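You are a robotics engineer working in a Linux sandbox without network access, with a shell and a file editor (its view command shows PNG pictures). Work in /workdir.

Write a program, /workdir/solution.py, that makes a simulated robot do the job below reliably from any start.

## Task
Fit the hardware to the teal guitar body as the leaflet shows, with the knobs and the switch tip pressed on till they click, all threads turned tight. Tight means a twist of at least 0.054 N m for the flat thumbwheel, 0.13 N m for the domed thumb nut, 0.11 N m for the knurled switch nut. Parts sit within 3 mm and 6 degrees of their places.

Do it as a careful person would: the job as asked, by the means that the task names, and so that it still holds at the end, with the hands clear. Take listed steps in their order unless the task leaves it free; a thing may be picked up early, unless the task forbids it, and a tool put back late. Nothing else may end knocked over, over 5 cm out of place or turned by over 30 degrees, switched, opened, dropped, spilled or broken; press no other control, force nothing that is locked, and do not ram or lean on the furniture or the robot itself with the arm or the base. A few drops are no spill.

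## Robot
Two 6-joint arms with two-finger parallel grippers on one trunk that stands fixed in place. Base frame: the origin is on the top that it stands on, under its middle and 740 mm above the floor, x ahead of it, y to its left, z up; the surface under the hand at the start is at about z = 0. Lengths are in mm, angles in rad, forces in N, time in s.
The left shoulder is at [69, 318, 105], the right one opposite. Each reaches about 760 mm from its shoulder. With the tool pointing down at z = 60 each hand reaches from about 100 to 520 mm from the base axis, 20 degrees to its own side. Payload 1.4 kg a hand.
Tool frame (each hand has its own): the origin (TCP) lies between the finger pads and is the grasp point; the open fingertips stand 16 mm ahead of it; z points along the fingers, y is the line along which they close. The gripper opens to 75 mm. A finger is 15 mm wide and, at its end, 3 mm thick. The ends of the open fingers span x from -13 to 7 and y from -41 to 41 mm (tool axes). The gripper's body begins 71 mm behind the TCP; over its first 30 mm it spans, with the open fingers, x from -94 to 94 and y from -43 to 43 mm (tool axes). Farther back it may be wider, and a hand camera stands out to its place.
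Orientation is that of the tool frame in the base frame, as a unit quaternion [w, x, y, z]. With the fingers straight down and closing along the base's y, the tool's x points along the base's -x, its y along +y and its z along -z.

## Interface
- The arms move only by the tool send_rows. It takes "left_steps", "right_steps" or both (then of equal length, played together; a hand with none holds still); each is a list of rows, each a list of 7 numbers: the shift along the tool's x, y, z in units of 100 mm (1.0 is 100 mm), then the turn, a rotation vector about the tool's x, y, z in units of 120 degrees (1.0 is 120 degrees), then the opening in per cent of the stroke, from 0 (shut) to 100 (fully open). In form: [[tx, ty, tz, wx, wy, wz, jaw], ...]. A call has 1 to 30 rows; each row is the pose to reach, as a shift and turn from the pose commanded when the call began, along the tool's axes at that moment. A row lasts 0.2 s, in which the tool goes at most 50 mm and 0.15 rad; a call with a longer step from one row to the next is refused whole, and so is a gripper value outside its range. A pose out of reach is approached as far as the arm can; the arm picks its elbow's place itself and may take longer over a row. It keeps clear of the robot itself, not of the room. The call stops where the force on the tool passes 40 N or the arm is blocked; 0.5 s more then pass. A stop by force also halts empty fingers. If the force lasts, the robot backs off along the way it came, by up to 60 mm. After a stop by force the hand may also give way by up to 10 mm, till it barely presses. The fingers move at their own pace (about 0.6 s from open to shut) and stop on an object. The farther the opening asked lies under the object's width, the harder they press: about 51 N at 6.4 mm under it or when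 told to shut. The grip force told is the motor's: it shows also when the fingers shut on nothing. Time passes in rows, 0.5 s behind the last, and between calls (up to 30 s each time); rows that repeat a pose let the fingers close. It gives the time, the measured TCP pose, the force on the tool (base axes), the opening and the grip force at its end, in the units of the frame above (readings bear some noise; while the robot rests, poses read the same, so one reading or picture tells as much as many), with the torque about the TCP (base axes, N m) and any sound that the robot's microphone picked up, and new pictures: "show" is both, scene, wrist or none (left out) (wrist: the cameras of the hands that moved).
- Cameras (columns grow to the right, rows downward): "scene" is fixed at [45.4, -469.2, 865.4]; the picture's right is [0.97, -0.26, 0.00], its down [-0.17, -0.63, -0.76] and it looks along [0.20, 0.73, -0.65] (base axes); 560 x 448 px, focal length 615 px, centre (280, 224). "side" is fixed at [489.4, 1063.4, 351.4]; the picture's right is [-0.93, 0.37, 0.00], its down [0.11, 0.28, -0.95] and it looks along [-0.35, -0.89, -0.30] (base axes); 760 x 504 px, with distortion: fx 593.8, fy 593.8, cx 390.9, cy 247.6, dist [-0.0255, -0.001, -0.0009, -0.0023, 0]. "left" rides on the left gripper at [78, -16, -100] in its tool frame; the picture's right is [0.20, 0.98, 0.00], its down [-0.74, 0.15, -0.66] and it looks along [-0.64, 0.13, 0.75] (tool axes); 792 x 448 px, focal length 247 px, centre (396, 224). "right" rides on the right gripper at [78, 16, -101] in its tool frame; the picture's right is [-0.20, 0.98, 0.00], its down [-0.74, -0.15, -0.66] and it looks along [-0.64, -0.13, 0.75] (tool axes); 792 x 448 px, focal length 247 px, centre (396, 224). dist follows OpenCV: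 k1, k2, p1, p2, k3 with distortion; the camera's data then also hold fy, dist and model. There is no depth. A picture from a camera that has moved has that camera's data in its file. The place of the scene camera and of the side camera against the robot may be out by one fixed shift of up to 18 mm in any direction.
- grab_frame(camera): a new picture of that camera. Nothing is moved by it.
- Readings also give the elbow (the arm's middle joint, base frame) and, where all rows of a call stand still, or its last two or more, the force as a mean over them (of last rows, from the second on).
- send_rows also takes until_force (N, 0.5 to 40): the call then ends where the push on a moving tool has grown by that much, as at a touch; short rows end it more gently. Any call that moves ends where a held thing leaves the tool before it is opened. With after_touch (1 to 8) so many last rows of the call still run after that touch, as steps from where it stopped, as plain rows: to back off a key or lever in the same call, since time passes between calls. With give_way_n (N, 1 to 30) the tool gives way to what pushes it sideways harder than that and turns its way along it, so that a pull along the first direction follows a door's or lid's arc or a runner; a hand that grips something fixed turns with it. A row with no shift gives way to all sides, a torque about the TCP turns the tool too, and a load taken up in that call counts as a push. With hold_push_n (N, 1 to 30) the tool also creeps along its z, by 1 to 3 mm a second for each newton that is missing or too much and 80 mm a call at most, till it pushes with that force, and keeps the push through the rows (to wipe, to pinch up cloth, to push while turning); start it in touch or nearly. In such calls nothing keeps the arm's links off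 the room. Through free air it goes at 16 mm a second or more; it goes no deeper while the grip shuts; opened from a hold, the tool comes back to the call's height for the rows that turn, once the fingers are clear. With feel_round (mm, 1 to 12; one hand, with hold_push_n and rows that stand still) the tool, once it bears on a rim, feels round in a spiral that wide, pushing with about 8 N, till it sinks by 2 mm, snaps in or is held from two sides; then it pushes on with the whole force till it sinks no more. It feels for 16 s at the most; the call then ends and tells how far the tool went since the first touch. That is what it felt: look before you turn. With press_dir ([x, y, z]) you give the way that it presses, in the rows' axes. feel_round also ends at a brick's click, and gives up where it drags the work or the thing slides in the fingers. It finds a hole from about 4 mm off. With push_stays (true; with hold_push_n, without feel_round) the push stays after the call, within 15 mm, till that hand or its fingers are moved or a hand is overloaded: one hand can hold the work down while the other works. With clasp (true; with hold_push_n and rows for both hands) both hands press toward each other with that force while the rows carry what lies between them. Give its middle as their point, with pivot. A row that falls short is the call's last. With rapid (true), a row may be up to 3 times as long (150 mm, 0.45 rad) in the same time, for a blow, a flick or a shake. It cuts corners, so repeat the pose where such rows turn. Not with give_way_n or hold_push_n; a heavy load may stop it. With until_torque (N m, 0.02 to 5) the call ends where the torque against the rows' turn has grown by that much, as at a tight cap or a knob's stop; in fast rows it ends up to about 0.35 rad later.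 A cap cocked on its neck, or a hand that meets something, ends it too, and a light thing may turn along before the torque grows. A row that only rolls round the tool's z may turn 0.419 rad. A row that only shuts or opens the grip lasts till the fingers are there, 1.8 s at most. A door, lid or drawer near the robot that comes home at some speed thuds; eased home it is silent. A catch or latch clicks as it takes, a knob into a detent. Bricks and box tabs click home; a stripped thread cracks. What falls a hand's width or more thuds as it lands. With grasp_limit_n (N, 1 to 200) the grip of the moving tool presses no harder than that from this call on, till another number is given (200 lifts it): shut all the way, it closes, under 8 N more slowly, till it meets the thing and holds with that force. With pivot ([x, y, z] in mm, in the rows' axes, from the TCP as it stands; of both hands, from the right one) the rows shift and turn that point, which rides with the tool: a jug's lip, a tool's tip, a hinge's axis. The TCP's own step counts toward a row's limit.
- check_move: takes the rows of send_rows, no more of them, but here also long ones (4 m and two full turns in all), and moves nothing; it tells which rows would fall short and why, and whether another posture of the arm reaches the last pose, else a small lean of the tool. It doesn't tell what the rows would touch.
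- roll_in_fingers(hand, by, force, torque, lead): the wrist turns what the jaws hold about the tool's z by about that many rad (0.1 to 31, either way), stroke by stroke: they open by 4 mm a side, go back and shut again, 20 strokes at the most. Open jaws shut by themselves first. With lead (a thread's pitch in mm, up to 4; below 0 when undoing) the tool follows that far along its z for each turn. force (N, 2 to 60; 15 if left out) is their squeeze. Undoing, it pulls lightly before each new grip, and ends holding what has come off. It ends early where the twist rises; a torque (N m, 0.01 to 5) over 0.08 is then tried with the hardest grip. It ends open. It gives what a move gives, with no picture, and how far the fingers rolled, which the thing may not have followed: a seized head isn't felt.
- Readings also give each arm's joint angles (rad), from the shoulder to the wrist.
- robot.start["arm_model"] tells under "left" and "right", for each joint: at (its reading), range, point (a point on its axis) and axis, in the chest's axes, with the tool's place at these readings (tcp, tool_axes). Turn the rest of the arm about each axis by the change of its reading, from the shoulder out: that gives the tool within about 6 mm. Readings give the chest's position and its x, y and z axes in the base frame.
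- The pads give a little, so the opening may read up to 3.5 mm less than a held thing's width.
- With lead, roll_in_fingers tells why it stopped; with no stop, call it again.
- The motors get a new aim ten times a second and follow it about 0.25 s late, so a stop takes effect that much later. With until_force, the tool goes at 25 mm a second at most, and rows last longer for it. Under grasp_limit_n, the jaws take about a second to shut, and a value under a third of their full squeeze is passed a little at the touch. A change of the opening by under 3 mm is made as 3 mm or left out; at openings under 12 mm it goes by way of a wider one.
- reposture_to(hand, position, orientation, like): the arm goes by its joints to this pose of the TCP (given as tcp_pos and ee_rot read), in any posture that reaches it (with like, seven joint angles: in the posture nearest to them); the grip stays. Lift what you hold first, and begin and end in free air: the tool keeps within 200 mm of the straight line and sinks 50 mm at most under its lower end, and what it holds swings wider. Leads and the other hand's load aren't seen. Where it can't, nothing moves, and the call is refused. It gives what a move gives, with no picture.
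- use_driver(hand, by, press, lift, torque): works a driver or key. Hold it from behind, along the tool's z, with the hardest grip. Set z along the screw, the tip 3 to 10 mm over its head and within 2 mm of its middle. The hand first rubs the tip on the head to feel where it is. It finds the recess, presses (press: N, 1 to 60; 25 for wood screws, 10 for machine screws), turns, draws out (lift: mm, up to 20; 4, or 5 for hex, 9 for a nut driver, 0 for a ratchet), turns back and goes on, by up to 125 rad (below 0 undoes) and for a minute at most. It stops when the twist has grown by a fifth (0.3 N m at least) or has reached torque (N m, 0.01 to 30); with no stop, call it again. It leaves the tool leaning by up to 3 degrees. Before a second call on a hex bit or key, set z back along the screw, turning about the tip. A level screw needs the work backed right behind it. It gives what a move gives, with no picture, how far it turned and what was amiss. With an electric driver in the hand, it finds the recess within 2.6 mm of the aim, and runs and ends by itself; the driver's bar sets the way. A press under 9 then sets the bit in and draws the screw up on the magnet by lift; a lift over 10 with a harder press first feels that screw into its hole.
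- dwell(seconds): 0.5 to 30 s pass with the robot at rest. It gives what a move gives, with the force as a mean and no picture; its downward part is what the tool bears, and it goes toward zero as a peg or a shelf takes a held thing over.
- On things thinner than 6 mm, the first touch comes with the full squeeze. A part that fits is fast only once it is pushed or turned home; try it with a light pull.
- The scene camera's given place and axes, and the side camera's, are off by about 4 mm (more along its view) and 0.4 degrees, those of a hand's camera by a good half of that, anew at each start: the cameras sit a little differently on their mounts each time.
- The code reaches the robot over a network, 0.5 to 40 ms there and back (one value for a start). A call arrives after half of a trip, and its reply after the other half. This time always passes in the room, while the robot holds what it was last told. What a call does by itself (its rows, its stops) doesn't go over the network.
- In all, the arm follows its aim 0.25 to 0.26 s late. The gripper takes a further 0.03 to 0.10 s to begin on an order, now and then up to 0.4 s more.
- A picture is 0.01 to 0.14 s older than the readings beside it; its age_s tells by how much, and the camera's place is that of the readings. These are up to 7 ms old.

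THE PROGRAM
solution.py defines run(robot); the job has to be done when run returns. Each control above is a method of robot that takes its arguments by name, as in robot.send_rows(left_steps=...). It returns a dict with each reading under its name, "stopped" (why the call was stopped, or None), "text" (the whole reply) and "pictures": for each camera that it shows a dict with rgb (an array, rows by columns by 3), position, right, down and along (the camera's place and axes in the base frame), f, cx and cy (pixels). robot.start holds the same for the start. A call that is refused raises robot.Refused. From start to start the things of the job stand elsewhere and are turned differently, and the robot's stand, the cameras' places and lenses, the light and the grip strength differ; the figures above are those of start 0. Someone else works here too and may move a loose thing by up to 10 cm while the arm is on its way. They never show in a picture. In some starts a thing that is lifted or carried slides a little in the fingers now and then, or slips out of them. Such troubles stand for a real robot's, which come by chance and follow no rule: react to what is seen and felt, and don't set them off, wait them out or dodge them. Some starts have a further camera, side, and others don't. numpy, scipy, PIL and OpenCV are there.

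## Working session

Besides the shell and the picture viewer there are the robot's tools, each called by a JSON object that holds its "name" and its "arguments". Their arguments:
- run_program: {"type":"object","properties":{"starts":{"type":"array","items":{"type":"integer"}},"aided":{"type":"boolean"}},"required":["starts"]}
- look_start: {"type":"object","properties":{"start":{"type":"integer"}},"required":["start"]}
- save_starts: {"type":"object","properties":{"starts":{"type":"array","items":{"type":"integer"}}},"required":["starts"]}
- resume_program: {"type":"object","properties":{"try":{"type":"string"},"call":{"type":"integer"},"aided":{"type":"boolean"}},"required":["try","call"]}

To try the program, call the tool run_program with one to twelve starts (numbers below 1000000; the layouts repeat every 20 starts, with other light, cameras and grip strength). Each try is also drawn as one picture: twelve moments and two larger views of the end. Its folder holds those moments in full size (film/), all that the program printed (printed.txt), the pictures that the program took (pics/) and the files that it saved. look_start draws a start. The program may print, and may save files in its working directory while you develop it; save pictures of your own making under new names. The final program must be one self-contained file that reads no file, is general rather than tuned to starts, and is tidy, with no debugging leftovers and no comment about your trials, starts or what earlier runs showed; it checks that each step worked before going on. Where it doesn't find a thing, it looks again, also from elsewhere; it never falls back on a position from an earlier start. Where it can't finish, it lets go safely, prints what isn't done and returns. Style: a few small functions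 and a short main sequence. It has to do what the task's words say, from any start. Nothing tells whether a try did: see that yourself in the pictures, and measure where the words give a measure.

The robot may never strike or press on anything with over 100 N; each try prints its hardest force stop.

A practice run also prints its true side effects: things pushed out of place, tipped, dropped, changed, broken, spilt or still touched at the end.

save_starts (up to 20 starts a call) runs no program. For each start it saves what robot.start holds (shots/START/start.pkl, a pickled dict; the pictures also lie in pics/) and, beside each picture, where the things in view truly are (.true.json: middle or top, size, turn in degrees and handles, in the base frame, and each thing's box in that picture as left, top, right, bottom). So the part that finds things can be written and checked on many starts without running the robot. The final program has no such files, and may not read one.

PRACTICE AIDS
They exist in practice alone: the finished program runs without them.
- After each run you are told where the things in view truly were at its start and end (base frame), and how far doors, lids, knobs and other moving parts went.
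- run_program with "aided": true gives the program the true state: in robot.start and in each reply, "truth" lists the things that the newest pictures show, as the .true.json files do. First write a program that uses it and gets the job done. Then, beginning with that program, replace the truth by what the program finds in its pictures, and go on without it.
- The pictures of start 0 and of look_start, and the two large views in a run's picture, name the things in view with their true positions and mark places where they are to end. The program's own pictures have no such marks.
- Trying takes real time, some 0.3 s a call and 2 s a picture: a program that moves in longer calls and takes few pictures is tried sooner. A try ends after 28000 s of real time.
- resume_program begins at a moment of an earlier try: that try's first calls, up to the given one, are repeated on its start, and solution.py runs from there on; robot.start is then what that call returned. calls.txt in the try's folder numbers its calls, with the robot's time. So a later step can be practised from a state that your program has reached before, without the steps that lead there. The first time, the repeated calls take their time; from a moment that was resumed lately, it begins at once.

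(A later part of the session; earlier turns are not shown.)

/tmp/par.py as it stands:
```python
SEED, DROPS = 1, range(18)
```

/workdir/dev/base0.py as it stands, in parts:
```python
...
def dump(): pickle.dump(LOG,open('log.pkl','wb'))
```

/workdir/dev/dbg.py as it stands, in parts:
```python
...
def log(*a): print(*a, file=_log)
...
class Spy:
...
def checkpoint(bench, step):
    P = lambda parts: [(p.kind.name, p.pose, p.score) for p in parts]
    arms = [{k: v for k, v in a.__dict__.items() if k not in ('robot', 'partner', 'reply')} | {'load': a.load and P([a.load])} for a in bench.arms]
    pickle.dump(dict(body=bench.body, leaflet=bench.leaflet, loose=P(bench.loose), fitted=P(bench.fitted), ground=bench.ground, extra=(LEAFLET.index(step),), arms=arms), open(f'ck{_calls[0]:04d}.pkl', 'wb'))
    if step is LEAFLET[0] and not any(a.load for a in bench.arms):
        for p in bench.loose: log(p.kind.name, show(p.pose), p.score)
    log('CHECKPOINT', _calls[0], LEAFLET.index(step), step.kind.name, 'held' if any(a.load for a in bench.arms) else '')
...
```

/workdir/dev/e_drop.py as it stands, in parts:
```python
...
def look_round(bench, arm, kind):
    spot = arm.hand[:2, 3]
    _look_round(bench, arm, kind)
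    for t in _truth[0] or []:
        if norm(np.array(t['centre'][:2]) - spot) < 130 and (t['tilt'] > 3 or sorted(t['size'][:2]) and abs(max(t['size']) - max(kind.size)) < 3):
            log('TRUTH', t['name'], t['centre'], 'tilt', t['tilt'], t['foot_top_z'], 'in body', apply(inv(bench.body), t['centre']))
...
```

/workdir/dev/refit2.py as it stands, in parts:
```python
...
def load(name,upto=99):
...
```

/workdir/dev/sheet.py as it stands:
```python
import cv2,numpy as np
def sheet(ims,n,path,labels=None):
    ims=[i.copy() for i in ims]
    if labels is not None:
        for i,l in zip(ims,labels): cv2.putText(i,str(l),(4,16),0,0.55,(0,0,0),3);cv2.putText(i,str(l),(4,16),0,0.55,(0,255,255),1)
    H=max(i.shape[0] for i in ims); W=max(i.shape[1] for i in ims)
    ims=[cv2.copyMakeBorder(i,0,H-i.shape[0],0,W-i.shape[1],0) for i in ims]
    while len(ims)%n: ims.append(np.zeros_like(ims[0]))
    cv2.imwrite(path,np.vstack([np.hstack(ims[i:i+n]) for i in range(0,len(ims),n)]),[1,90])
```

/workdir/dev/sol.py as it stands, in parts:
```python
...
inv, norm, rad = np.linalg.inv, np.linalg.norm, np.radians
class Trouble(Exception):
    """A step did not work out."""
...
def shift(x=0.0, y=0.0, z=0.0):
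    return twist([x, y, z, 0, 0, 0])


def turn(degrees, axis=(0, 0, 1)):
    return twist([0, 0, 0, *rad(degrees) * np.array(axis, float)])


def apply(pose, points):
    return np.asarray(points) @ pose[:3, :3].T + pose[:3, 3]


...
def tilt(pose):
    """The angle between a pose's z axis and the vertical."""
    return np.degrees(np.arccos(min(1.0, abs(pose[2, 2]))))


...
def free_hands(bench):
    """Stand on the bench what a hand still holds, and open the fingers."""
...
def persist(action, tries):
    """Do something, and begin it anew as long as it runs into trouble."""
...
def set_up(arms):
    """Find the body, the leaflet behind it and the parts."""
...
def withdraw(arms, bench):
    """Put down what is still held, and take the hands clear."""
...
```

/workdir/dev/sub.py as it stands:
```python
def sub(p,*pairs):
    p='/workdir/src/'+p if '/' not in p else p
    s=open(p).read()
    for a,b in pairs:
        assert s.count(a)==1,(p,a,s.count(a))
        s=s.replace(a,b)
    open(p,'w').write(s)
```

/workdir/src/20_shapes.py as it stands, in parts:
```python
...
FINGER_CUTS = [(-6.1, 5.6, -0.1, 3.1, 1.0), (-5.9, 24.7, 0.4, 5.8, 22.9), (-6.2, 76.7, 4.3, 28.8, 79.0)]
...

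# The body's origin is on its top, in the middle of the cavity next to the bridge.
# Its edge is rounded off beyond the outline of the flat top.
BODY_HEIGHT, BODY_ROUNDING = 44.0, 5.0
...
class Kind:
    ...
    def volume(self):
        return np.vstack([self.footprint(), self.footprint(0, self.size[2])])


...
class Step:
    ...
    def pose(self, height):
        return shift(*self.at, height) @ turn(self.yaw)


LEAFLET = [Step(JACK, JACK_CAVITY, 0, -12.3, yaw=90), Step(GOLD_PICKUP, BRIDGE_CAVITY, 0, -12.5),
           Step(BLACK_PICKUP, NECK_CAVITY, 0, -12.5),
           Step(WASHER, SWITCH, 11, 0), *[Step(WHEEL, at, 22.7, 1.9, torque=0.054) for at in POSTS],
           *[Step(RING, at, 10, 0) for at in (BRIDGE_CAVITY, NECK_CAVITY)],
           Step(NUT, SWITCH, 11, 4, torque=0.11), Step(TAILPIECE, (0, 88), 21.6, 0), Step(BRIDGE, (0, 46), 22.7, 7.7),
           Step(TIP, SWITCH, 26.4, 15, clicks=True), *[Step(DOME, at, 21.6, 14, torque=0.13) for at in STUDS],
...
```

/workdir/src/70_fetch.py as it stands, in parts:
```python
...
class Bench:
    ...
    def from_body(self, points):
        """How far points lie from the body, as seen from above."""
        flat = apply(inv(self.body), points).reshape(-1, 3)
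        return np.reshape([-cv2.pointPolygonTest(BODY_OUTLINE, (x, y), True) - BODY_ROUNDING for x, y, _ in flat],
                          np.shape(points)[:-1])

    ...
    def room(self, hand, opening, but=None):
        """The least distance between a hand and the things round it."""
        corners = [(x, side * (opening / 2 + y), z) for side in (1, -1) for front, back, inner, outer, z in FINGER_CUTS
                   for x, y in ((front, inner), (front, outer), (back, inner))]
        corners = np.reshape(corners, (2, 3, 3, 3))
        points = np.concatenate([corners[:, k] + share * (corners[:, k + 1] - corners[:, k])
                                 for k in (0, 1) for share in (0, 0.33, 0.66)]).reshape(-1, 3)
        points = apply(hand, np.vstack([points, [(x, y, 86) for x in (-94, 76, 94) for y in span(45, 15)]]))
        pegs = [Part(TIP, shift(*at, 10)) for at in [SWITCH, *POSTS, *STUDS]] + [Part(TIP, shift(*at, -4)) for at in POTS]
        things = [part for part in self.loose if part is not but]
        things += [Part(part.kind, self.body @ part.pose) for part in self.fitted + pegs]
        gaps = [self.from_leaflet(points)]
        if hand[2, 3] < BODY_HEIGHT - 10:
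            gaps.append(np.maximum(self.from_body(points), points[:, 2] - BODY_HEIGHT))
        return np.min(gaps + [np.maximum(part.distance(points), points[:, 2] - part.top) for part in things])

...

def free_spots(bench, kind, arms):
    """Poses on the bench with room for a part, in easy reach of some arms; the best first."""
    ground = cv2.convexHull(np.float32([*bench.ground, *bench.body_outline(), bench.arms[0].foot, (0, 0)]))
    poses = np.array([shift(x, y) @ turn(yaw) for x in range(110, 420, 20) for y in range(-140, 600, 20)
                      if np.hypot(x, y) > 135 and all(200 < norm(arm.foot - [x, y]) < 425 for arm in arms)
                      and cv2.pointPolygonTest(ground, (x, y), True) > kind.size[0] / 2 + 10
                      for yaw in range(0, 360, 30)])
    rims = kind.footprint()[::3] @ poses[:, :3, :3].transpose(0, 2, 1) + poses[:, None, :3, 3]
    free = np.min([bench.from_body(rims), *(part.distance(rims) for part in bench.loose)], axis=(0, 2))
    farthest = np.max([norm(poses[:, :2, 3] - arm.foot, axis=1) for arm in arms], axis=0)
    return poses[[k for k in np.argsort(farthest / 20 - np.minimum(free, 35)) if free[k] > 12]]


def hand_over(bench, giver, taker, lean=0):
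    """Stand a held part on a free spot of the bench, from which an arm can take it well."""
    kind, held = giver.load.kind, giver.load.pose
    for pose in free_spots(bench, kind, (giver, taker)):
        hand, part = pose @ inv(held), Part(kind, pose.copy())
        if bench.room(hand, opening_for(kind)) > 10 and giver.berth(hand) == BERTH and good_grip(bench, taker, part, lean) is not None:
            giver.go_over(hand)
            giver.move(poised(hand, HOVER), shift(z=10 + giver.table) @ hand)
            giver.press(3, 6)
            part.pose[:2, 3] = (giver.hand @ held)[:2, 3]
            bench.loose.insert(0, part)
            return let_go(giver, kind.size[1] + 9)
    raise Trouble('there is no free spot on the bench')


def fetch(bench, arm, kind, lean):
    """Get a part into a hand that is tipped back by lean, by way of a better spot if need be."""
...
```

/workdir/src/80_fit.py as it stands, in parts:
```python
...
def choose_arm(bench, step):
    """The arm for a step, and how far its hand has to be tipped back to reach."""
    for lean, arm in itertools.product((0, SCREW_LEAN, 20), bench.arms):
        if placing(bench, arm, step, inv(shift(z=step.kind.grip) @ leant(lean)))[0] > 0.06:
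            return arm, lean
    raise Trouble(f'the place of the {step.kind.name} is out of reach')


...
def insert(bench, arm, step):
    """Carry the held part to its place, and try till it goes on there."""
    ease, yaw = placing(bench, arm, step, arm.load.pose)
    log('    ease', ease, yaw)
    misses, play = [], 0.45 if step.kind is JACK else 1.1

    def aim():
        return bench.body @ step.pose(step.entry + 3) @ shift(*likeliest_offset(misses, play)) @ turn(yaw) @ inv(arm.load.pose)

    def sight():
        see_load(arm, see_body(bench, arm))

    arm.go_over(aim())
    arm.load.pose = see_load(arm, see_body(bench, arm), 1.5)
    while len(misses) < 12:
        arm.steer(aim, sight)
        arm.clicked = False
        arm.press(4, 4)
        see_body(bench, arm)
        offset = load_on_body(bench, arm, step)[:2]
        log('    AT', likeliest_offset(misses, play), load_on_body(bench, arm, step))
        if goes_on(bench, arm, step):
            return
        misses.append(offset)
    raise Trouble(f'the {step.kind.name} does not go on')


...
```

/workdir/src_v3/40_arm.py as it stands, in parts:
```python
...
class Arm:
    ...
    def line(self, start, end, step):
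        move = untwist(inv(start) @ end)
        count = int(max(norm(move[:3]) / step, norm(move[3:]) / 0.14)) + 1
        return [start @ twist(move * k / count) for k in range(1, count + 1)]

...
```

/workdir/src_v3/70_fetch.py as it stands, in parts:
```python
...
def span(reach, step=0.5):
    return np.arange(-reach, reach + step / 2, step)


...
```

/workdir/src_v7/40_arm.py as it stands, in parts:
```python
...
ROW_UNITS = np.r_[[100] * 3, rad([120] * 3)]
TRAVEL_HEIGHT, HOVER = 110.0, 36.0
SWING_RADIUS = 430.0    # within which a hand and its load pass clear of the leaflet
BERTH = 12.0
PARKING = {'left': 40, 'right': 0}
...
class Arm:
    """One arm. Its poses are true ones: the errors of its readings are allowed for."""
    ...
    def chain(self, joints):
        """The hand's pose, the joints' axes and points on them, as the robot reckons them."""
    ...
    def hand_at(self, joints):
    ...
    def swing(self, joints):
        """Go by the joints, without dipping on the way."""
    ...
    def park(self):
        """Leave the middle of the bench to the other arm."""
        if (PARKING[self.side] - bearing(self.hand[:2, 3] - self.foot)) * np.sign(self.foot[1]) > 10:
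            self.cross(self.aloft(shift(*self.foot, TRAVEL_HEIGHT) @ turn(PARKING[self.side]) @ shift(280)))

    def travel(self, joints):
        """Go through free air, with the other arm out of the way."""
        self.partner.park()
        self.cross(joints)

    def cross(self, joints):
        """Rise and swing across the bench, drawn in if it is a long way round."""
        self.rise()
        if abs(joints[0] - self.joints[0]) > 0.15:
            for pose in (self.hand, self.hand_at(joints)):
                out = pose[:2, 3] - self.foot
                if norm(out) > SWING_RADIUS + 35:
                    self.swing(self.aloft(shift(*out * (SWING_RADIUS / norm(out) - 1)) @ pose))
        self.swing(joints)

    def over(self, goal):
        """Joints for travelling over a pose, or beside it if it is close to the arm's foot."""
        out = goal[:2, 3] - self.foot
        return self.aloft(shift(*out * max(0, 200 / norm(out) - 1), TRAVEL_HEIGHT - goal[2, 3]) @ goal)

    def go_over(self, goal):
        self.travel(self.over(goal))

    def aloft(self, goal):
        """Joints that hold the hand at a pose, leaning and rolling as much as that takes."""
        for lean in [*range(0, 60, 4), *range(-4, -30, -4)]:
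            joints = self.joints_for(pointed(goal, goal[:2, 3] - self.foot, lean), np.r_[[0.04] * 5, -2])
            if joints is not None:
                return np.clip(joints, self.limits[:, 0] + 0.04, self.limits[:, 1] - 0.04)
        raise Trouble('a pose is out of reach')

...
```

```bash
cd /workdir; cp -r src src_v8
cd dev; cat sub.py; python3 - <<'P'
from sub import sub
sub('20_shapes.py', ('''# The body's origin is on its top''', '''def hand_points(gap):
    """Points along the edges of the fingers, and of the gripper's body behind them."""
    corners = np.reshape([(x, side * (gap / 2 + y), z) for side in (1, -1) for front, back, inner, outer, z in FINGER_CUTS
                          for x, y in ((front, inner), (front, outer), (back, inner))], (2, 3, 3, 3))
    edges = [corners[:, k] + share * (corners[:, k + 1] - corners[:, k]) for k in (0, 1) for share in (0, 0.33, 0.66)]
    return np.vstack([np.reshape(edges, (-1, 3)), [(x, y, 86) for x in (-94, 76, 94) for y in span(45, 15)]])


# The body's origin is on its top'''))
sub('70_fetch.py', ('''        corners = [(x, side * (opening / 2 + y), z) for side in (1, -1) for front, back, inner, outer, z in FINGER_CUTS
                   for x, y in ((front, inner), (front, outer), (back, inner))]
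        corners = np.reshape(corners, (2, 3, 3, 3))
        points = np.concatenate([corners[:, k] + share * (corners[:, k + 1] - corners[:, k])
                                 for k in (0, 1) for share in (0, 0.33, 0.66)]).reshape(-1, 3)
        points = apply(hand, np.vstack([points, [(x, y, 86) for x in (-94, 76, 94) for y in span(45, 15)]]))
''', '''        points = apply(hand, hand_points(opening))
'''), ('''def free_spots(''', '''def carry(bench, arm, goal):
    """Take a load over a pose, no higher than it takes to clear the loose parts and the body."""
    shape = np.vstack([hand_points(arm.gap), apply(arm.load.pose, arm.load.kind.volume()[::2])])

    def clear(hand):
        points = apply(hand, shape)
        lowest = np.interp(bench.from_body(points), (15, 55), (BODY_HEIGHT + CARRY_HEIGHT, CARRY_HEIGHT))
        return arm.aloft(shift(z=(lowest - points[:, 2]).max()) @ hand)

    arm.partner.park()
    route = [clear(arm.hand)]
    for stop in (arm.in_swing(arm.hand), arm.in_swing(goal), goal):
        count = len(line(arm.hand_at(route[-1]), arm.hand_at(clear(stop)), 30, 0.13))
        route += [clear(arm.hand_at(joints)) for joints in np.linspace(route[-1], clear(stop), count + 1)[1:]]
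    arm.play([arm.chain(joints)[0] for joints in route])


def free_spots('''), ('''            giver.go_over(hand)
''', '''            carry(bench, giver, hand)
'''))
sub('80_fit.py', ('''    arm.go_over(aim())
    arm.load.pose''', '''    carry(bench, arm, aim())
    arm.load.pose'''))
sub('40_arm.py', ('''TRAVEL_HEIGHT, HOVER = 110.0, 36.0
SWING_RADIUS = 430.0    # within which a hand and its load pass clear of the leaflet
''', '''TRAVEL_HEIGHT, CARRY_HEIGHT, HOVER = 110.0, 39.0, 36.0
SWING_RADII = 200.0, 430.0    # between which a hand and its load pass clear of the robot and of the leaflet
'''), ('''            for pose in (self.hand, self.hand_at(joints)):
                out = pose[:2, 3] - self.foot
                if norm(out) > SWING_RADIUS + 35:
                    self.swing(self.aloft(shift(*out * (SWING_RADIUS / norm(out) - 1)) @ pose))
        self.swing(joints)
''', '''            for pose in (self.hand, self.hand_at(joints)):
                if norm(pose[:2, 3] - self.foot) > SWING_RADII[1] + 35:
                    self.swing(self.aloft(self.in_swing(pose)))
        self.swing(joints)

    def in_swing(self, pose):
        """A pose, moved in or out to where the hand is free to swing."""
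        out = pose[:2, 3] - self.foot
        return shift(*out * (np.clip(norm(out), *SWING_RADII) / norm(out) - 1)) @ pose
'''), ('''max(0, 200 / norm(out) - 1)''', '''max(0, SWING_RADII[0] / norm(out) - 1)'''))
P
cat > e_drop2.py <<'E'
# experiment: let parts fall while they are carried, and log how they land
import random
_armed = [False]; _carrying = [False]
_play, _carry = Arm.play, carry
def play(self, waypoints, step=47, **options):
    if self.load and _armed[0] and _carrying[0]:
        poses = [self.reading]
        for w in waypoints: poses += line(poses[-1], w, step, 0.14)
        k = random.randrange(1, min(len(poses) - 1, 29))
        rows = self.rows(poses[0], poses[1:k + 2])
        rows[-1][6] = min(100, (self.load.kind.size[1] + 10) / 0.75)
        _armed[0] = False
        self.reply = self.robot.send_rows(**{self.side + '_steps': rows})
        at = poses[k] @ inv(self.reading) @ self.hand @ self.load.pose
        at = self.hand @ inv(self.reading) @ poses[k] @ self.load.pose
        _at[0] = (k, len(poses) - 1, at)
        raise Trouble('the held thing left the tool')
    return _play(self, waypoints, step, **options)
Arm.play = play
_at = [None]
def carry(bench, arm, goal):
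    arm.partner.park()
    _carrying[0] = True
    if _want[0] and (traceback.extract_stack()[-2].name == 'insert' or random.random() < 0.5): _armed[0], _want[0] = True, False
    try: _carry(bench, arm, goal)
    finally: _carrying[0] = False
_want = [False]
def truths(robot):
    return robot.grab_frame(camera='scene').get('truth') or []
def run(robot):
    robot = Spy(robot)
    random.seed(int(sum(robot.start['left_tcp_pos']) * 10) + SEED)
    arms = [Arm(robot, 'left'), Arm(robot, 'right')]
    arms[0].partner, arms[1].partner = arms[::-1]
    try:
        bench = persist(lambda: set_up(arms), 2)
        for k, step in enumerate(LEAFLET):
            checkpoint(bench, step); _want[0] = True; _at[0] = None
            if not any(p.kind is step.kind for p in bench.loose): continue
            arm, lean = choose_arm(bench, step)
            for _ in range(3):
                try:
                    free_hands(bench)
                    fetch(bench, arm, step.kind, lean)
                    insert(bench, arm, step)
                except Trouble as trouble: log('TROUBLE', trouble)
                except Lost as trouble: log('LOST', trouble); break
                if _at[0]: break
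            if not _at[0]: continue
            before = list(bench.loose)
            for a in arms:
                if a.load:
                    a.load = None
                    with contextlib.suppress(Trouble): look_round(bench, a, step.kind)
            found = [p for p in bench.loose if p not in before]
            for p in found: bench.loose.remove(p); bench.loose.append(p)
            row, rows, at = _at[0]
            for a in arms:
                with contextlib.suppress(Trouble): a.travel(a.aloft(shift(*a.foot, TRAVEL_HEIGHT) @ turn(75 if a.side == 'left' else -20) @ shift(280))) if a.hand[0, 3] > 200 and abs(a.hand[1, 3]) < 560 and a.side == 'left' else a.park()
            same = [t for t in truths(robot) if NAMES.get(step.kind.name, '?') in t['name']]
            t = min(same, key=lambda t: norm(np.array(t['centre'][:2]) - at[:2, 3]), default=None)
            log('FALL', step.kind.name, f'row {row}/{rows} z {at[2, 3]:.0f} edge {bench.from_body(at[:3, 3]):.0f} lean {tilt(at):.0f}', '-> found', [round(p.score, 2) for p in found],
                t and f"tilt {t['tilt']} foot {t['foot_top_z'][0]} flew {norm(np.array(t['centre'][:2]) - at[:2, 3]):.0f}")
        withdraw(arms, bench)
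    except Exception: log(traceback.format_exc()); print('CRASH')
NAMES = {'jack plate': 'jack', 'gold pickup': 'gold', 'black pickup': 'black pickup', 'washer': 'washer', 'thumbwheel': 'thumbwheel', 'ring': 'ring', 'tailpiece': 'tailpiece', 'bridge': 'bridge', 'domed nut': 'domed', 'orange knob': 'orange', 'black knob': 'black knob'}
E
echo "SEED = 1" > /tmp/par.py; python3 build.py dbg.py /tmp/par.py e_drop2.py
```

```text
def sub(p,*pairs):
    p='/workdir/src/'+p if '/' not in p else p
    s=open(p).read()
    for a,b in pairs:
        assert s.count(a)==1,(p,a,s.count(a))
        s=s.replace(a,b)
    open(p,'w').write(s)
```

{"name": "run_program", "arguments": {"starts": [112,73,100,105], "aided": true}}

```text
start 112: the program ran to its end; ended at 681 s after 619 calls; force stops 0; side effects: none; picture: runs/040_start112/film.png
truly, at the start (base frame, mm): open black pickup middle [150.0, 45.0, 13.0], turned -4.0 degrees; cream pickup ring middle [384.0, 128.0, 4.0], turned -7.0 degrees; covered gold pickup middle [252.0, 134.0, 13.0], turned 1.0 degrees; cream pickup ring middle [463.0, 147.0, 4.0], turned 7.0 degrees; saddle bridge middle [481.0, 265.0, 7.0], turned 27.0 degrees; tailpiece middle [548.0, 297.0, 7.0], turned -10.0 degrees; jack plate middle [384.0, 293.0, 9.0], turned -96.0 degrees; cream switch washer middle [331.0, 233.0, 2.0], turned -94.0 degrees; flat thumbwheel middle [233.0, 321.0, 3.0], turned -100.0 degrees; domed thumb nut middle [157.0, 312.0, 7.0], turned -118.0 degrees; flat thumbwheel middle [115.0, 171.0, 3.0], turned -82.0 degrees; domed thumb nut middle [176.0, 231.0, 7.0], turned -114.0 degrees; black knob middle [335.0, 341.0, 8.0], turned -76.0 degrees; black knob middle [381.0, 222.0, 8.0],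 turned -95.0 degrees; orange knob middle [271.0, 274.0, 8.0], turned -96.0 degrees; orange knob middle [197.0, 129.0, 8.0], turned -79.0 degrees
truly, at the end (base frame, mm): open black pickup middle [161.0, 41.0, 13.0], turned 163.0 degrees; cream pickup ring middle [362.0, 128.0, 4.0], turned 5.0 degrees; covered gold pickup middle [305.0, -121.0, 56.0], turned -69.0 degrees; cream pickup ring middle [264.0, 83.0, 4.0], turned 90.0 degrees; saddle bridge middle [205.0, 32.0, 7.0], turned -8.0 degrees; tailpiece middle [211.0, -88.0, 50.0], turned 104.0 degrees; jack plate middle [215.0, -41.0, 52.0], turned -170.0 degrees; cream switch washer middle [151.0, 64.0, 28.0], turned -49.0 degrees; flat thumbwheel middle [364.0, 36.0, 3.0], turned 114.0 degrees; domed thumb nut middle [256.0, 319.0, 7.0], turned -134.0 degrees; flat thumbwheel middle [122.0, 117.0, 3.0], turned -73.0 degrees; domed thumb nut middle [185.0, -42.0, 9.0], turned -149.0 degrees; black knob middle [275.0, -2.0, 51.0], turned 123.0 degrees; black knob middle [350.0, 128.0, 13.0], turned -105.0 degrees; orange knob middle [313.0, 237.0, 8.0], turned -116.0 degrees; orange knob middle [270.0, -30.0, 51.0], turned -179.0 degrees

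start 73: the program ran to its end; ended at 914 s after 4421 calls; force stops 0; side effects: none; picture: runs/040_start73/film.png
truly, at the start (base frame, mm): open black pickup middle [148.0, 227.0, 13.0], turned 12.0 degrees; cream pickup ring middle [377.0, 322.0, 4.0], turned -11.0 degrees; covered gold pickup middle [261.0, 321.0, 13.0], turned 0.0 degrees; cream pickup ring middle [474.0, 318.0, 4.0], turned -1.0 degrees; saddle bridge middle [476.0, 449.0, 7.0], turned -19.0 degrees; tailpiece middle [591.0, 473.0, 7.0], turned 10.0 degrees; jack plate middle [369.0, 520.0, 9.0], turned -85.0 degrees; cream switch washer middle [301.0, 425.0, 2.0], turned -92.0 degrees; flat thumbwheel middle [147.0, 397.0, 3.0], turned -101.0 degrees; domed thumb nut middle [261.0, 511.0, 7.0], turned -60.0 degrees; flat thumbwheel middle [178.0, 471.0, 3.0], turned -75.0 degrees; domed thumb nut middle [313.0, 367.0, 7.0], turned -75.0 degrees; black knob middle [423.0, 522.0, 8.0], turned -119.0 degrees; black knob middle [310.0, 503.0, 8.0], turned -104.0 degrees; orange knob middle [171.0, 319.0, 8.0], turned -87.0 degrees; orange knob middle [240.0, 419.0, 8.0], turned -100.0 degrees
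truly, at the end (base frame, mm): open black pickup middle [125.0, 74.0, 13.0], turned -97.0 degrees; cream pickup ring middle [336.0, 291.0, 4.0], turned 27.0 degrees; covered gold pickup middle [346.0, 185.0, 56.0], turned -60.0 degrees; cream pickup ring middle [146.0, -19.0, 4.0], turned 91.0 degrees; saddle bridge middle [386.0, 166.0, 50.0], turned 123.0 degrees; tailpiece middle [280.0, 282.0, 7.0], turned 46.0 degrees; jack plate middle [333.0, 71.0, 46.0], turned 56.0 degrees; cream switch washer middle [318.0, 171.0, 71.0], turned 170.0 degrees; flat thumbwheel middle [196.0, 426.0, 3.0], turned -109.0 degrees; domed thumb nut middle [348.0, 278.0, 7.0], turned -136.0 degrees; flat thumbwheel middle [277.0, 427.0, 3.0], turned -139.0 degrees; domed thumb nut middle [327.0, 331.0, 15.0], turned -84.0 degrees; black knob middle [151.0, 271.0, 8.0], turned -81.0 degrees; black knob middle [287.0, 205.0, 51.0], turned 148.0 degrees; orange knob middle [214.0, 267.0, 8.0], turned 41.0 degrees; orange knob middle [281.0, 168.0, 51.0], turned 139.0 degrees

start 100: the program ran to its end; ended at 623 s after 637 calls; force stops 0; side effects: none; picture: runs/040_start100/film.png
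truly, at the start (base frame, mm): open black pickup middle [230.0, 325.0, 13.0], turned -34.0 degrees; cream pickup ring middle [375.0, 330.0, 4.0], turned 0.0 degrees; covered gold pickup middle [306.0, 317.0, 13.0], turned -7.0 degrees; cream pickup ring middle [455.0, 327.0, 4.0], turned 12.0 degrees; saddle bridge middle [495.0, 496.0, 7.0], turned -2.0 degrees; tailpiece middle [549.0, 496.0, 7.0], turned 5.0 degrees; jack plate middle [441.0, 422.0, 9.0], turned -64.0 degrees; cream switch washer middle [271.0, 415.0, 2.0], turned -67.0 degrees; flat thumbwheel middle [151.0, 505.0, 3.0], turned -61.0 degrees; domed thumb nut middle [251.0, 536.0, 7.0], turned -86.0 degrees; flat thumbwheel middle [210.0, 513.0, 3.0], turned -62.0 degrees; domed thumb nut middle [176.0, 430.0, 7.0], turned -87.0 degrees; black knob middle [294.0, 551.0, 8.0], turned -86.0 degrees; black knob middle [359.0, 473.0, 8.0], turned -71.0 degrees; orange knob middle [288.0, 484.0, 8.0], turned -87.0 degrees; orange knob middle [140.0, 306.0, 8.0], turned -126.0 degrees
truly, at the end (base frame, mm):

start 105: the program ran to its end; ended at 894 s after 764 calls; force stops 0; side effects: none; picture: runs/040_start105/film.png
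truly, at the start (base frame, mm): open black pickup middle [108.0, 154.0, 13.0], turned 34.0 degrees; cream pickup ring middle [333.0, 285.0, 4.0], turned -3.0 degrees; covered gold pickup middle [187.0, 289.0, 13.0], turned 29.0 degrees; cream pickup ring middle [406.0, 265.0, 4.0], turned 7.0 degrees; saddle bridge middle [438.0, 387.0, 7.0], turned -14.0 degrees; tailpiece middle [526.0, 447.0, 7.0], turned 8.0 degrees; jack plate middle [376.0, 452.0, 9.0], turned -89.0 degrees; cream switch washer middle [282.0, 370.0, 2.0], turned -106.0 degrees; flat thumbwheel middle [144.0, 460.0, 3.0], turned -117.0 degrees; domed thumb nut middle [153.0, 393.0, 7.0], turned -58.0 degrees; flat thumbwheel middle [226.0, 421.0, 3.0], turned -77.0 degrees; domed thumb nut middle [279.0, 303.0, 7.0], turned -102.0 degrees; black knob middle [236.0, 465.0, 8.0], turned -94.0 degrees; black knob middle [294.0, 462.0, 8.0], turned -126.0 degrees; orange knob middle [229.0, 369.0, 8.0], turned -93.0 degrees; orange knob middle [269.0, 241.0, 8.0], turned -95.0 degrees
truly, at the end (base frame, mm): open black pickup middle [157.0, -15.0, 13.0], turned 57.0 degrees; cream pickup ring middle [401.0, 200.0, 27.0], turned -64.0 degrees; covered gold pickup middle [309.0, 238.0, 13.0], turned 8.0 degrees; cream pickup ring middle [470.0, 275.0, 4.0], turned 32.0 degrees; saddle bridge middle [437.0, 259.0, 16.0], turned 32.0 degrees; tailpiece middle [368.0, 125.0, 50.0], turned -81.0 degrees; jack plate middle [397.0, 198.0, 9.0], turned 179.0 degrees; cream switch washer middle [262.0, 296.0, 9.0], turned 127.0 degrees; flat thumbwheel middle [329.0, 408.0, 3.0], turned 151.0 degrees; domed thumb nut middle [338.0, 224.0, 9.0], turned -93.0 degrees; flat thumbwheel middle [355.0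, 256.0, 3.0], turned -160.0 degrees; domed thumb nut middle [279.0, 303.0, 7.0], turned -102.0 degrees; black knob middle [311.0, 309.0, 8.0], turned 138.0 degrees; black knob middle [328.0, 379.0, 8.0], turned -162.0 degrees; orange knob middle [257.0, 62.0, 55.0], turned 173.0 degrees; orange knob middle [207.0, -88.0, 12.0], turned -155.0 degrees
```

```bash
cd /workdir; for r in 112 73 100 105; do echo "=== $r"; grep -E "^(FALL|LOST|Traceback|TROUBLE)" runs/040_start$r/log.txt | grep -v "held thing left the tool$" | sed 's/np.float64//g' | cut -c1-150; done
```

```text
=== 112
FALL jack plate row 15/20 z 84 edge -15 lean 0 -> found [(0.88)] tilt 0 foot 43.0 flew 11
FALL gold pickup row 16/20 z 83 edge -85 lean 0 -> found [(0.92)] tilt 0 foot 43.0 flew 16
FALL black pickup row 4/15 z 82 edge 28 lean 0 -> found [] tilt 180 foot 0.0 flew 35
FALL washer row 11/12 z 39 edge 102 lean 0 -> found [(0.62)] tilt 0 foot 26.0 flew 25
FALL thumbwheel row 22/28 z 84 edge 14 lean 0 -> found [(0.92)] tilt 0 foot 0.0 flew 23
FALL thumbwheel row 4/26 z 39 edge 161 lean 0 -> found [(0.92)] tilt 0 foot 0.0 flew 16
FALL ring row 3/16 z 43 edge 100 lean 0 -> found [(0.88)] tilt 0 foot 0.0 flew 14
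FALL ring row 1/14 z 70 edge 58 lean 1 -> found [(0.92)] tilt 0 foot 0.0 flew 16
FALL switch nut row 12/22 z 83 edge -54 lean 2 -> found [(0.9)] None
FALL tailpiece row 19/23 z 83 edge -25 lean 0 -> found [(0.88)] tilt 180 foot 43.0 flew 29
FALL bridge row 14/18 z 83 edge -1 lean 0 -> found [(0.86)] tilt 0 foot 0.0 flew 35
FALL domed nut row 12/46 z 40 edge 302 lean 4 -> found [(0.87)] tilt 0 foot 0.0 flew 23
FALL domed nut row 4/12 z 84 edge 22 lean 1 -> found [] tilt 127 foot -5.0 flew 25
FALL orange knob row 5/24 z 40 edge 211 lean 0 -> found [(0.97)] tilt 0 foot 0.0 flew 29
FALL orange knob row 16/20 z 84 edge -50 lean 0 -> found [(0.95)] tilt 0 foot 43.0 flew 15
FALL black knob row 9/24 z 39 edge 108 lean 1 -> found [] tilt 32 foot -2.0 flew 11
FALL black knob row 24/26 z 84 edge -23 lean 0 -> found [(0.9)] tilt 0 foot 43.0 flew 10
=== 73
FALL jack plate row 22/27 z 83 edge -107 lean 0 -> found [(0.64)] tilt 26 foot 25.0 flew 10
FALL gold pickup row 10/15 z 84 edge -53 lean 3 -> found [(0.94)] tilt 0 foot 43.0 flew 32
TROUBLE the black pickup is no longer where it was
FALL black pickup row 1/11 z 55 edge 79 lean 0 -> found [(0.85)] tilt 0 foot 0.0 flew 13
FALL washer row 16/27 z 83 edge -64 lean 0 -> found [] tilt 0 foot 69.0 flew 17
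FALL thumbwheel row 5/46 z 39 edge 216 lean 0 -> found [(0.96)] tilt 0 foot 0.0 flew 26
FALL thumbwheel row 17/49 z 39 edge 194 lean 0 -> found [(0.94)] tilt 0 foot 0.0 flew 29
FALL ring row 1/14 z 46 edge 93 lean 1 -> found [(0.94)] tilt 0 foot 0.0 flew 26
FALL ring row 2/10 z 52 edge 93 lean 1 -> found [(0.94)] tilt 0 foot 0.0 flew 6
FALL switch nut row 1/47 z 39 edge 203 lean 1 -> found [(0.97)] None
FALL tailpiece row 4/11 z 82 edge 49 lean 0 -> found [(0.86)] tilt 0 foot 0.0 flew 24
FALL bridge row 12/15 z 84 edge -45 lean 0 -> found [(0.88)] tilt 170 foot 42.0 flew 33
TROUBLE the switch tip is out of reach
TROUBLE the robot is in the way of its left hand
TROUBLE the switch tip is out of reach
FALL domed nut row 12/16 z 83 edge 0 lean 0 -> found [(0.83)] tilt 0 foot 0.0 flew 58
TROUBLE the domed nut is no longer where it was
FALL domed nut row 4/11 z 38 edge 86 lean 0 -> found [(0.86)] tilt 0 foot 0.0 flew 29
FALL orange knob row 18/24 z 83 edge -52 lean 0 -> found [(0.98)] tilt 0 foot 43.0 flew 16
FALL orange knob row 18/51 z 39 edge 74 lean 0 -> found [(0.73)] tilt 180 foot 0.0 flew 56
FALL black knob row 17/22 z 84 edge -29 lean 0 -> found [(0.91)] tilt 0 foot 43.0 flew 18
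FALL black knob row 15/16 z 83 edge -32 lean 0 -> found [(0.92)] tilt 0 foot 43.0 flew 30
=== 100
FALL jack plate row 4/18 z 40 edge 155 lean 0 -> found [] tilt 14 foot -2.0 flew 9
FALL gold pickup row 7/15 z 84 edge -2 lean 0 -> found [] tilt 180 foot 0.0 flew 141
FALL black pickup row 2/15 z 40 edge 105 lean 1 -> found [(0.86)] tilt 0 foot 0.0 flew 5
FALL washer row 8/19 z 57 edge 57 lean 0 -> found [(0.94)] tilt 17 foot -2.0 flew 13
FALL thumbwheel row 13/18 z 84 edge 9 lean 0 -> found [(0.86)] tilt 0 foot 0.0 flew 3
FALL thumbwheel row 9/18 z 40 edge 130 lean 0 -> found [] tilt 90 foot -3.0 flew 14
FALL ring row 10/16 z 84 edge -33 lean 0 -> found [(0.96)] tilt 0 foot 43.0 flew 4
FALL ring row 4/16 z 40 edge 114 lean 0 -> found [(0.91)] tilt 5 foot 0.0 flew 66
FALL switch nut row 7/18 z 40 edge 88 lean 2 -> found [(0.85)] None
FALL tailpiece row 2/19 z 39 edge 89 lean 1 -> found [(0.89)] tilt 0 foot 0.0 flew 2
FALL bridge row 6/17 z 40 edge 188 lean 0 -> found [(0.95)] tilt 0 foot 0.0 flew 5
FALL switch tip row 6/13 z 84 edge -7 lean 1 -> found [(0.97)] None
FALL domed nut row 10/15 z 67 edge 41 lean 0 -> found [(0.88)] tilt 0 foot 0.0 flew 4
FALL domed nut row 5/17 z 40 edge 249 lean 1 -> found [(0.89)] tilt 0 foot 0.0 flew 4
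FALL orange knob row 1/15 z 39 edge 141 lean 0 -> found [(0.96)] tilt 0 foot 0.0 flew 25
FALL orange knob row 14/16 z 84 edge -79 lean 0 -> found [(0.8)] tilt 180 foot 43.0 flew 24
FALL black knob row 13/15 z 84 edge -44 lean 0 -> found [] tilt 180 foot 43.0 flew 37
FALL black knob row 8/16 z 40 edge 130 lean 1 -> found [(0.88)] None
=== 105
FALL jack plate row 14/27 z 80 edge 46 lean 0 -> found [(0.82)] tilt 0 foot 0.0 flew 18
FALL gold pickup row 5/15 z 51 edge 86 lean 0 -> found [(0.95)] tilt 0 foot 0.0 flew 50
FALL black pickup row 7/8 z 61 edge 69 lean 0 -> found [(0.89)] tilt 0 foot 0.0 flew 17
FALL washer row 5/15 z 39 edge 97 lean 1 -> found [(0.94)] tilt 152 foot -3.0 flew 18
TROUBLE the thumbwheel is no longer where it was
FALL thumbwheel row 14/27 z 39 edge 87 lean 1 -> found [] tilt 39 foot -1.0 flew 20
FALL thumbwheel row 21/45 z 39 edge 225 lean 0 -> found [(0.92)] tilt 0 foot 0.0 flew 17
FALL ring row 10/17 z 83 edge -12 lean 0 -> found [] tilt 19 foot 0.0 flew 55
TROUBLE the ring is no longer where it was
FALL ring row 1/17 z 40 edge 144 lean 1 -> found [(0.93)] tilt 0 foot 0.0 flew 22
FALL switch nut row 13/15 z 83 edge -49 lean 1 -> found [(0.95)] None
FALL tailpiece row 16/18 z 83 edge -44 lean 0 -> found [(0.95)] tilt 0 foot 43.0 flew 8
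FALL bridge row 7/15 z 45 edge 96 lean 1 -> found [] tilt 87 foot 7.0 flew 8
TROUBLE the fingers do not get round the switch tip
FALL switch tip row 3/27 z 39 edge 76 lean 1 -> found [(0.71)] None
FALL domed nut row 14/19 z 64 edge 44 lean 0 -> found [] tilt 90 foot -4.0 flew 15
TROUBLE the domed nut is no longer where it was
TROUBLE the fingers missed the domed nut
TROUBLE the fingers missed the domed nut
FALL orange knob row 27/28 z 83 edge -28 lean 0 -> found [(0.64)] tilt 135 foot 37.0 flew 26
FALL orange knob row 4/22 z 73 edge 37 lean 3 -> found [(0.73)] tilt 90 foot -4.0 flew 9
FALL black knob row 7/26 z 39 edge 200 lean 1 -> found [(0.95)] tilt 0 foot 0.0 flew 21
FALL black knob row 24/45 z 39 edge 128 lean 0 -> found [(0.91)] tilt 0 foot 0.0 flew 25
```

```bash
cd /workdir; cp -r src src_lowcarry
cd dev; cat rep.py; cat > tipped.py <<'E'
# crops of tipped parts in the logged views of aided runs
import glob,pickle,sys,cv2,numpy as np,collections
from numpy.linalg import inv
found=collections.defaultdict(list)
for d in sorted(glob.glob('/workdir/runs/039_*')+glob.glob('/workdir/runs/040_*')):
    st=pickle.load(open(d+'/start.pkl','rb'))
    for f in sorted(glob.glob(d+'/v*.pkl')):
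        s=pickle.load(open(f,'rb'));cam=s['hand']@s['mount'];p=st['pictures'][s['side']]
        for t in s['truth'] or []:
            if t['tilt']>45:
                q=(inv(cam)@np.r_[t['centre'],1])[:3]
                if 90<q[2]<230:
                    u=q[:2]/q[2]*p['f']+[p['cx'],p['cy']]
                    if 130<u[0]<660 and 50<u[1]<215 and (abs(u[0]-400)>130 or u[1]<170):
                        found[(t['name'],int(round(t['tilt']/30)*30))].append((f,u,q[2],t))
pickle.dump(dict(found),open('/tmp/tipped.pkl','wb'))
for k,v in sorted(found.items()): print(k,len(v),len({(x[0].split('/')[3],round(x[3]['centre'][0]/15),round(x[3]['centre'][1]/15)) for x in v}))
E
python3 tipped.py
```

```text
from sol import *
from sheet import sheet
import pickle,glob,time,sys,re
np.set_printoptions(precision=2,suppress=True,linewidth=200)
def show(T): return untwist(T)*[1,1,1,57.296,57.296,57.296]
class Rob: pass
class Run:
    def __init__(s,name):
        s.dir=glob.glob(f'../runs/{name}*')[0];r=Rob();r.start=pickle.load(open(s.dir+'/start.pkl','rb'));s.arms={h:Arm(r,h) for h in('left','right')}
        try:
            s.body,cal,s.ncal=pickle.load(open(s.dir+'/cal.pkl','rb'))
            for a,(e,m) in zip(s.arms.values(),cal):a.errors,a.mount=e,m
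        except FileNotFoundError: pass
        s.n=len(glob.glob(s.dir+'/v*.png'))
    def view(s,k,asrun=False):
        d=pickle.load(open(f'{s.dir}/v{k:03d}.pkl','rb'));a=s.arms[d['side']];j=np.zeros(7);j[JOINTS]=d['joints']
        a.reply={a.side+'_joint angles':j,a.side+'_finger_gap':d['gap']}
        rgb=cv2.imread(f'{s.dir}/v{k:03d}.png')[:,:,::-1];v=View(dict(rgb=rgb,f=247.4,cx=396,cy=224),a);v.rgb=rgb;v.arm=a;v.d=d;return v
def canvas(v,s=1,gamma=1):return cv2.resize(np.ascontiguousarray((255*(v.rgb[:,:,::-1]/255.)**gamma).astype(np.uint8)),None,fx=s,fy=s,interpolation=cv2.INTER_CUBIC)
def dots(im,v,shape,T,s=1,col=(0,0,255),screens=(),body=False):
    P,n=v.outline(shape,T,screens,body)
    for u in (v.project(T,P)+.5)*s-.5: cv2.circle(im,tuple(np.round(u*16).astype(int)),8 if s<3 else 14,col,-1,cv2.LINE_AA,4)
import json
NAMES={'open black pickup':'black pickup','cream pickup ring':'ring','covered gold pickup':'gold pickup','saddle bridge':'bridge','tailpiece':'tailpiece','jack plate':'jack plate','cream switch washer':'washer','flat thumbwheel':'thumbwheel','domed thumb nut':'domed nut','black knob':'black knob','orange knob':'orange knob'}
def truth(start):
    out={}
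    for f in glob.glob(f'../shots/{start%20}/pics/*.true.json'):
        for t in json.load(open(f))['things']:
            if t['name'] in NAMES: out[(t['name'],*t['centre'])]=(NAMES[t['name']],shift(*t['centre'][:2])@turn(t['yaw']+(90 if t['size'][1]>t['size'][0]+5 else 0)),t['size'][2])
    return list(out.values())
SURV=[f'012_start{s}' for s in(21,22,24,25,27,28,29,30)]+['011_start3','011_start6']
def startof(R):return int(R.dir.split('start')[-1])
('black knob', 180) 3 1
('covered gold pickup', 90) 38 1
('covered gold pickup', 180) 4 1
('cream pickup ring', 60) 16 2
('cream pickup ring', 90) 6 1
('cream pickup ring', 180) 53 2
('cream switch washer', 150) 94 3
('cream switch washer', 180) 10 2
('domed thumb nut', 90) 51 3
('domed thumb nut', 120) 5 1
('domed thumb nut', 180) 6 1
('flat thumbwheel', 90) 9 1
('jack plate', 60) 208 4
('open black pickup', 90) 110 2
('open black pickup', 150) 30 3
('open black pickup', 180) 79 7
('orange knob', 90) 3 1
('orange knob', 120) 4 1
('orange knob', 180) 47 8
('saddle bridge', 90) 85 3
('saddle bridge', 180) 9 1
('tailpiece', 90) 168 10
('tailpiece', 180) 4 1
```

```bash
cd /workdir/dev; cat > tipsheet.py <<'E'
import pickle,cv2,numpy as np,sys
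F=pickle.load(open('/tmp/tipped.pkl','rb'));rows=[]
keys=[k for k in sorted(F) if 'ring' not in k[0] and 'washer' not in k[0] and k[1] not in(120,150)]
tiles=[]
for k in keys:
    v=sorted(F[k],key=lambda x:x[2]);seen=set();pick=[]
    for x in v:
        key=(x[0].split('/')[3],round(x[3]['centre'][0]/15),round(x[3]['centre'][1]/15))
        if key not in seen: seen.add(key);pick.append(x)
    pick=(pick+[x for x in v[1::max(1,len(v)//3)]])[:3]
    for f,u,z,t in pick:
        im=cv2.imread(f[:-3]+'png');h=int(max(t['size'])*0.6*247/z+14)
        c=cv2.getRectSubPix(im,(2*h,2*h),tuple(map(float,u)));c=cv2.resize(c,(210,210),interpolation=cv2.INTER_CUBIC)
        cv2.putText(c,f"{k[0][-12:]} {t['tilt']}",(2,12),0,0.45,(0,0,255),1);tiles.append(c)
while len(tiles)%9:tiles.append(tiles[0]*0)
cv2.imwrite('../view/a.jpg',np.vstack([np.hstack(tiles[i:i+9]) for i in range(0,len(tiles),9)]),[1,88])
E
python3 tipsheet.py
```

```text
(no output)
```

View /workdir/view/a.jpg

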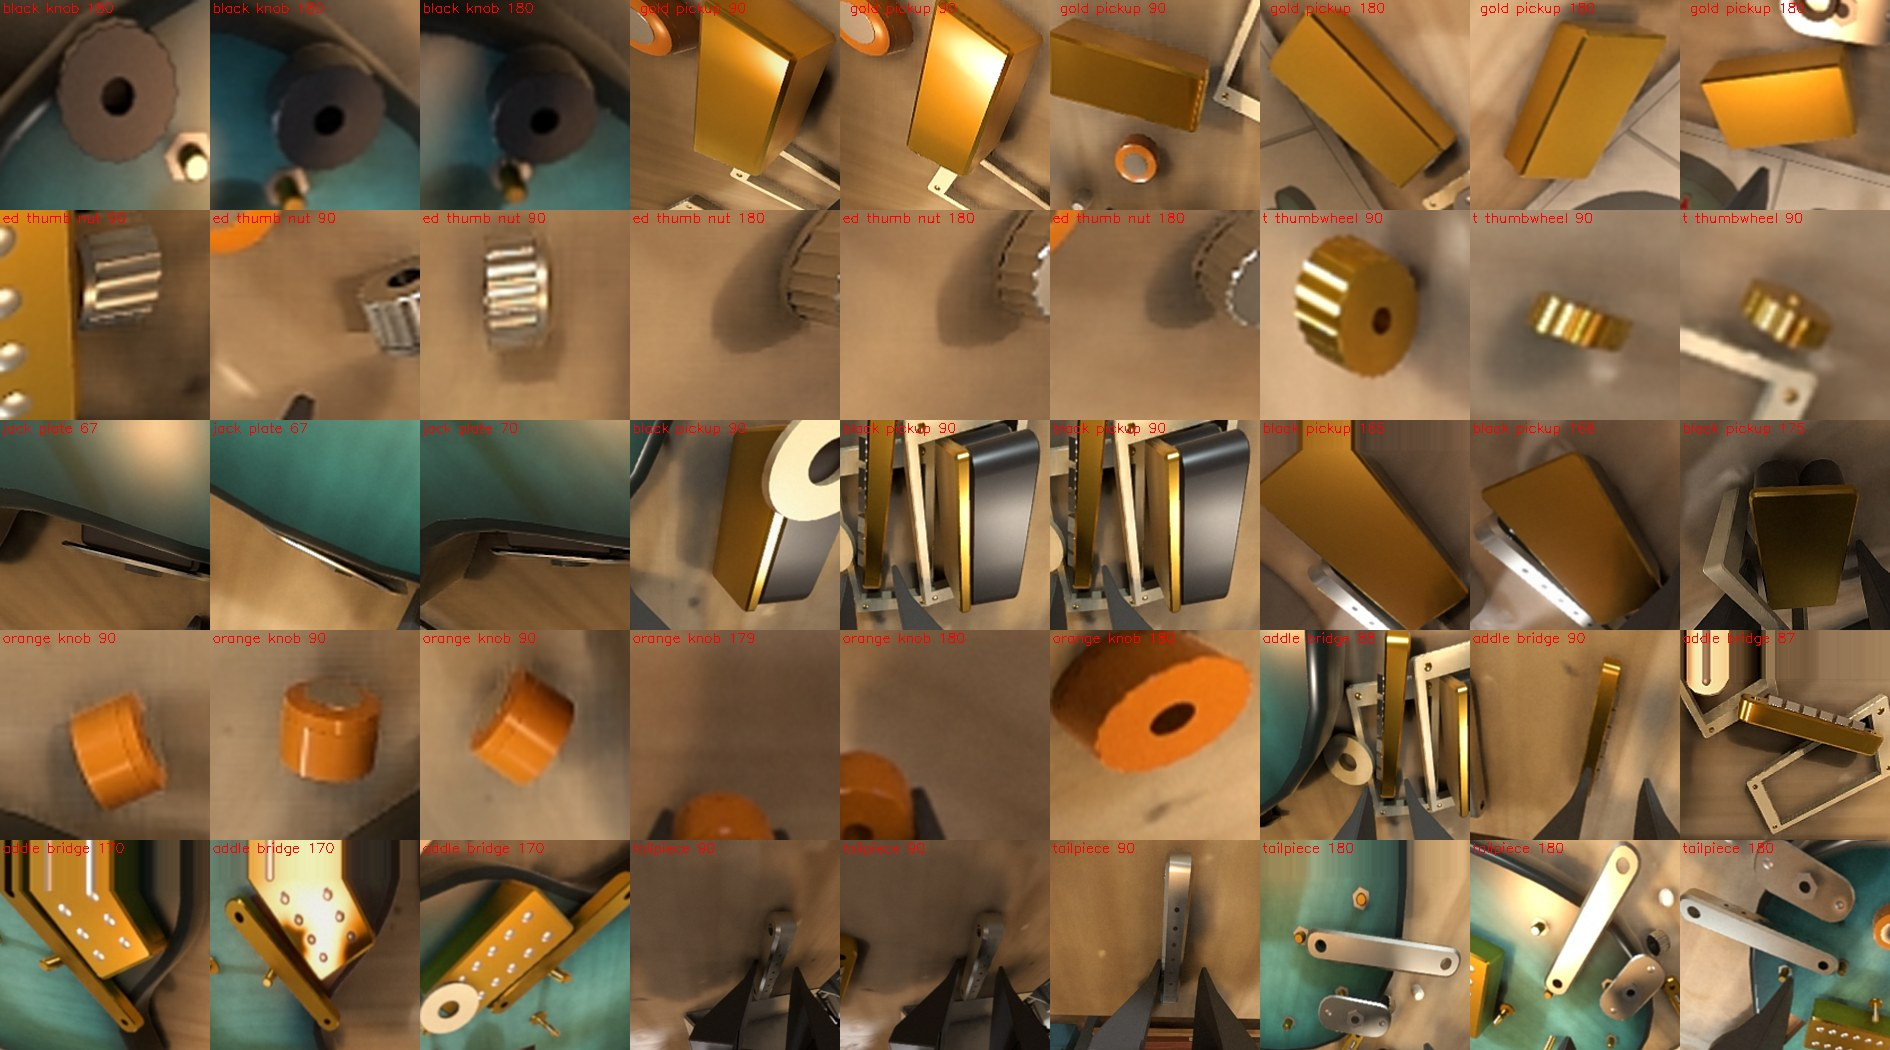

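```bash
cd /workdir/dev; cat > tipsheet2.py <<'E'
import pickle,cv2,numpy as np,sys,glob
from numpy.linalg import inv
def crops(name,lo,hi,n,runs='0[34][90]_*',near=(60,200)):
    out=[]
    for d in sorted(glob.glob('/workdir/runs/'+runs)):
        st=pickle.load(open(d+'/start.pkl','rb'))
        for f in sorted(glob.glob(d+'/v*.pkl')):
            s=pickle.load(open(f,'rb'));cam=s['hand']@s['mount'];p=st['pictures'][s['side']]
            for t in s['truth'] or []:
                if name in t['name'] and lo<=t['tilt']<=hi:
                    q=(inv(cam)@np.r_[t['centre'],1])[:3]
                    if near[0]<q[2]<near[1]:
                        u=q[:2]/q[2]*p['f']+[p['cx'],p['cy']]
                        if 130<u[0]<660 and 50<u[1]<215 and (abs(u[0]-400)>130 or u[1]<160): out.append((q[2],f,u,t))
    out.sort(key=lambda x:x[0]);seen={};pick=[]
    for x in out:
        key=(x[1].split('/')[3],round(x[3]['centre'][0]/15),round(x[3]['centre'][1]/15));seen[key]=seen.get(key,0)+1
        pick.append((seen[key]*1000+x[0],x))
    pick.sort(key=lambda x:x[0]);tiles=[]
    for _,(z,f,u,t) in pick[:n]:
        im=cv2.imread(f[:-3]+'png');h=int(max(t['size'])*0.55*247/z+12)
        c=cv2.resize(cv2.getRectSubPix(im,(2*h,2*h),tuple(map(float,u))),(310,310),interpolation=cv2.INTER_CUBIC)
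        cv2.putText(c,f"{t['name'][-10:]} {t['tilt']} {f.split('/')[3][:3]+f.split('/')[3][9:]}:{f[-7:-4]}",(2,12),0,0.45,(0,0,255),1);tiles.append(c)
    return tiles
if __name__=='__main__':
    tiles=[]
    for a in sys.argv[1:]:
        name,lo,hi,n=a.split(':');tiles+=crops(name,int(lo),int(hi),int(n),near=(60,240))
    while len(tiles)%6:tiles.append(tiles[0]*0)
    cv2.imwrite('../view/a.jpg',np.vstack([np.hstack(tiles[i:i+6]) for i in range(0,len(tiles),6)]),[1,88])
E
python3 tipsheet2.py tailpiece:0:3:5 tailpiece:85:95:5 tailpiece:170:180:2 jack:60:75:6
```

```text
Traceback (most recent call last):
  File "/workdir/dev/tipsheet2.py", line 28, in <module>
    name,lo,hi,n=a.split(':');tiles+=crops(name,int(lo),int(hi),int(n),near=(60,240))
                                     ~~~~~^^^^^^^^^^^^^^^^^^^^^^^^^^^^^^^^^^^^^^^^^^^
  File "/workdir/dev/tipsheet2.py", line 6, in crops
    st=pickle.load(open(d+'/start.pkl','rb'))
                   ~~~~^^^^^^^^^^^^^^^^^^^^^
FileNotFoundError: [Errno 2] No such file or directory: '/workdir/runs/030_start75/start.pkl'
```

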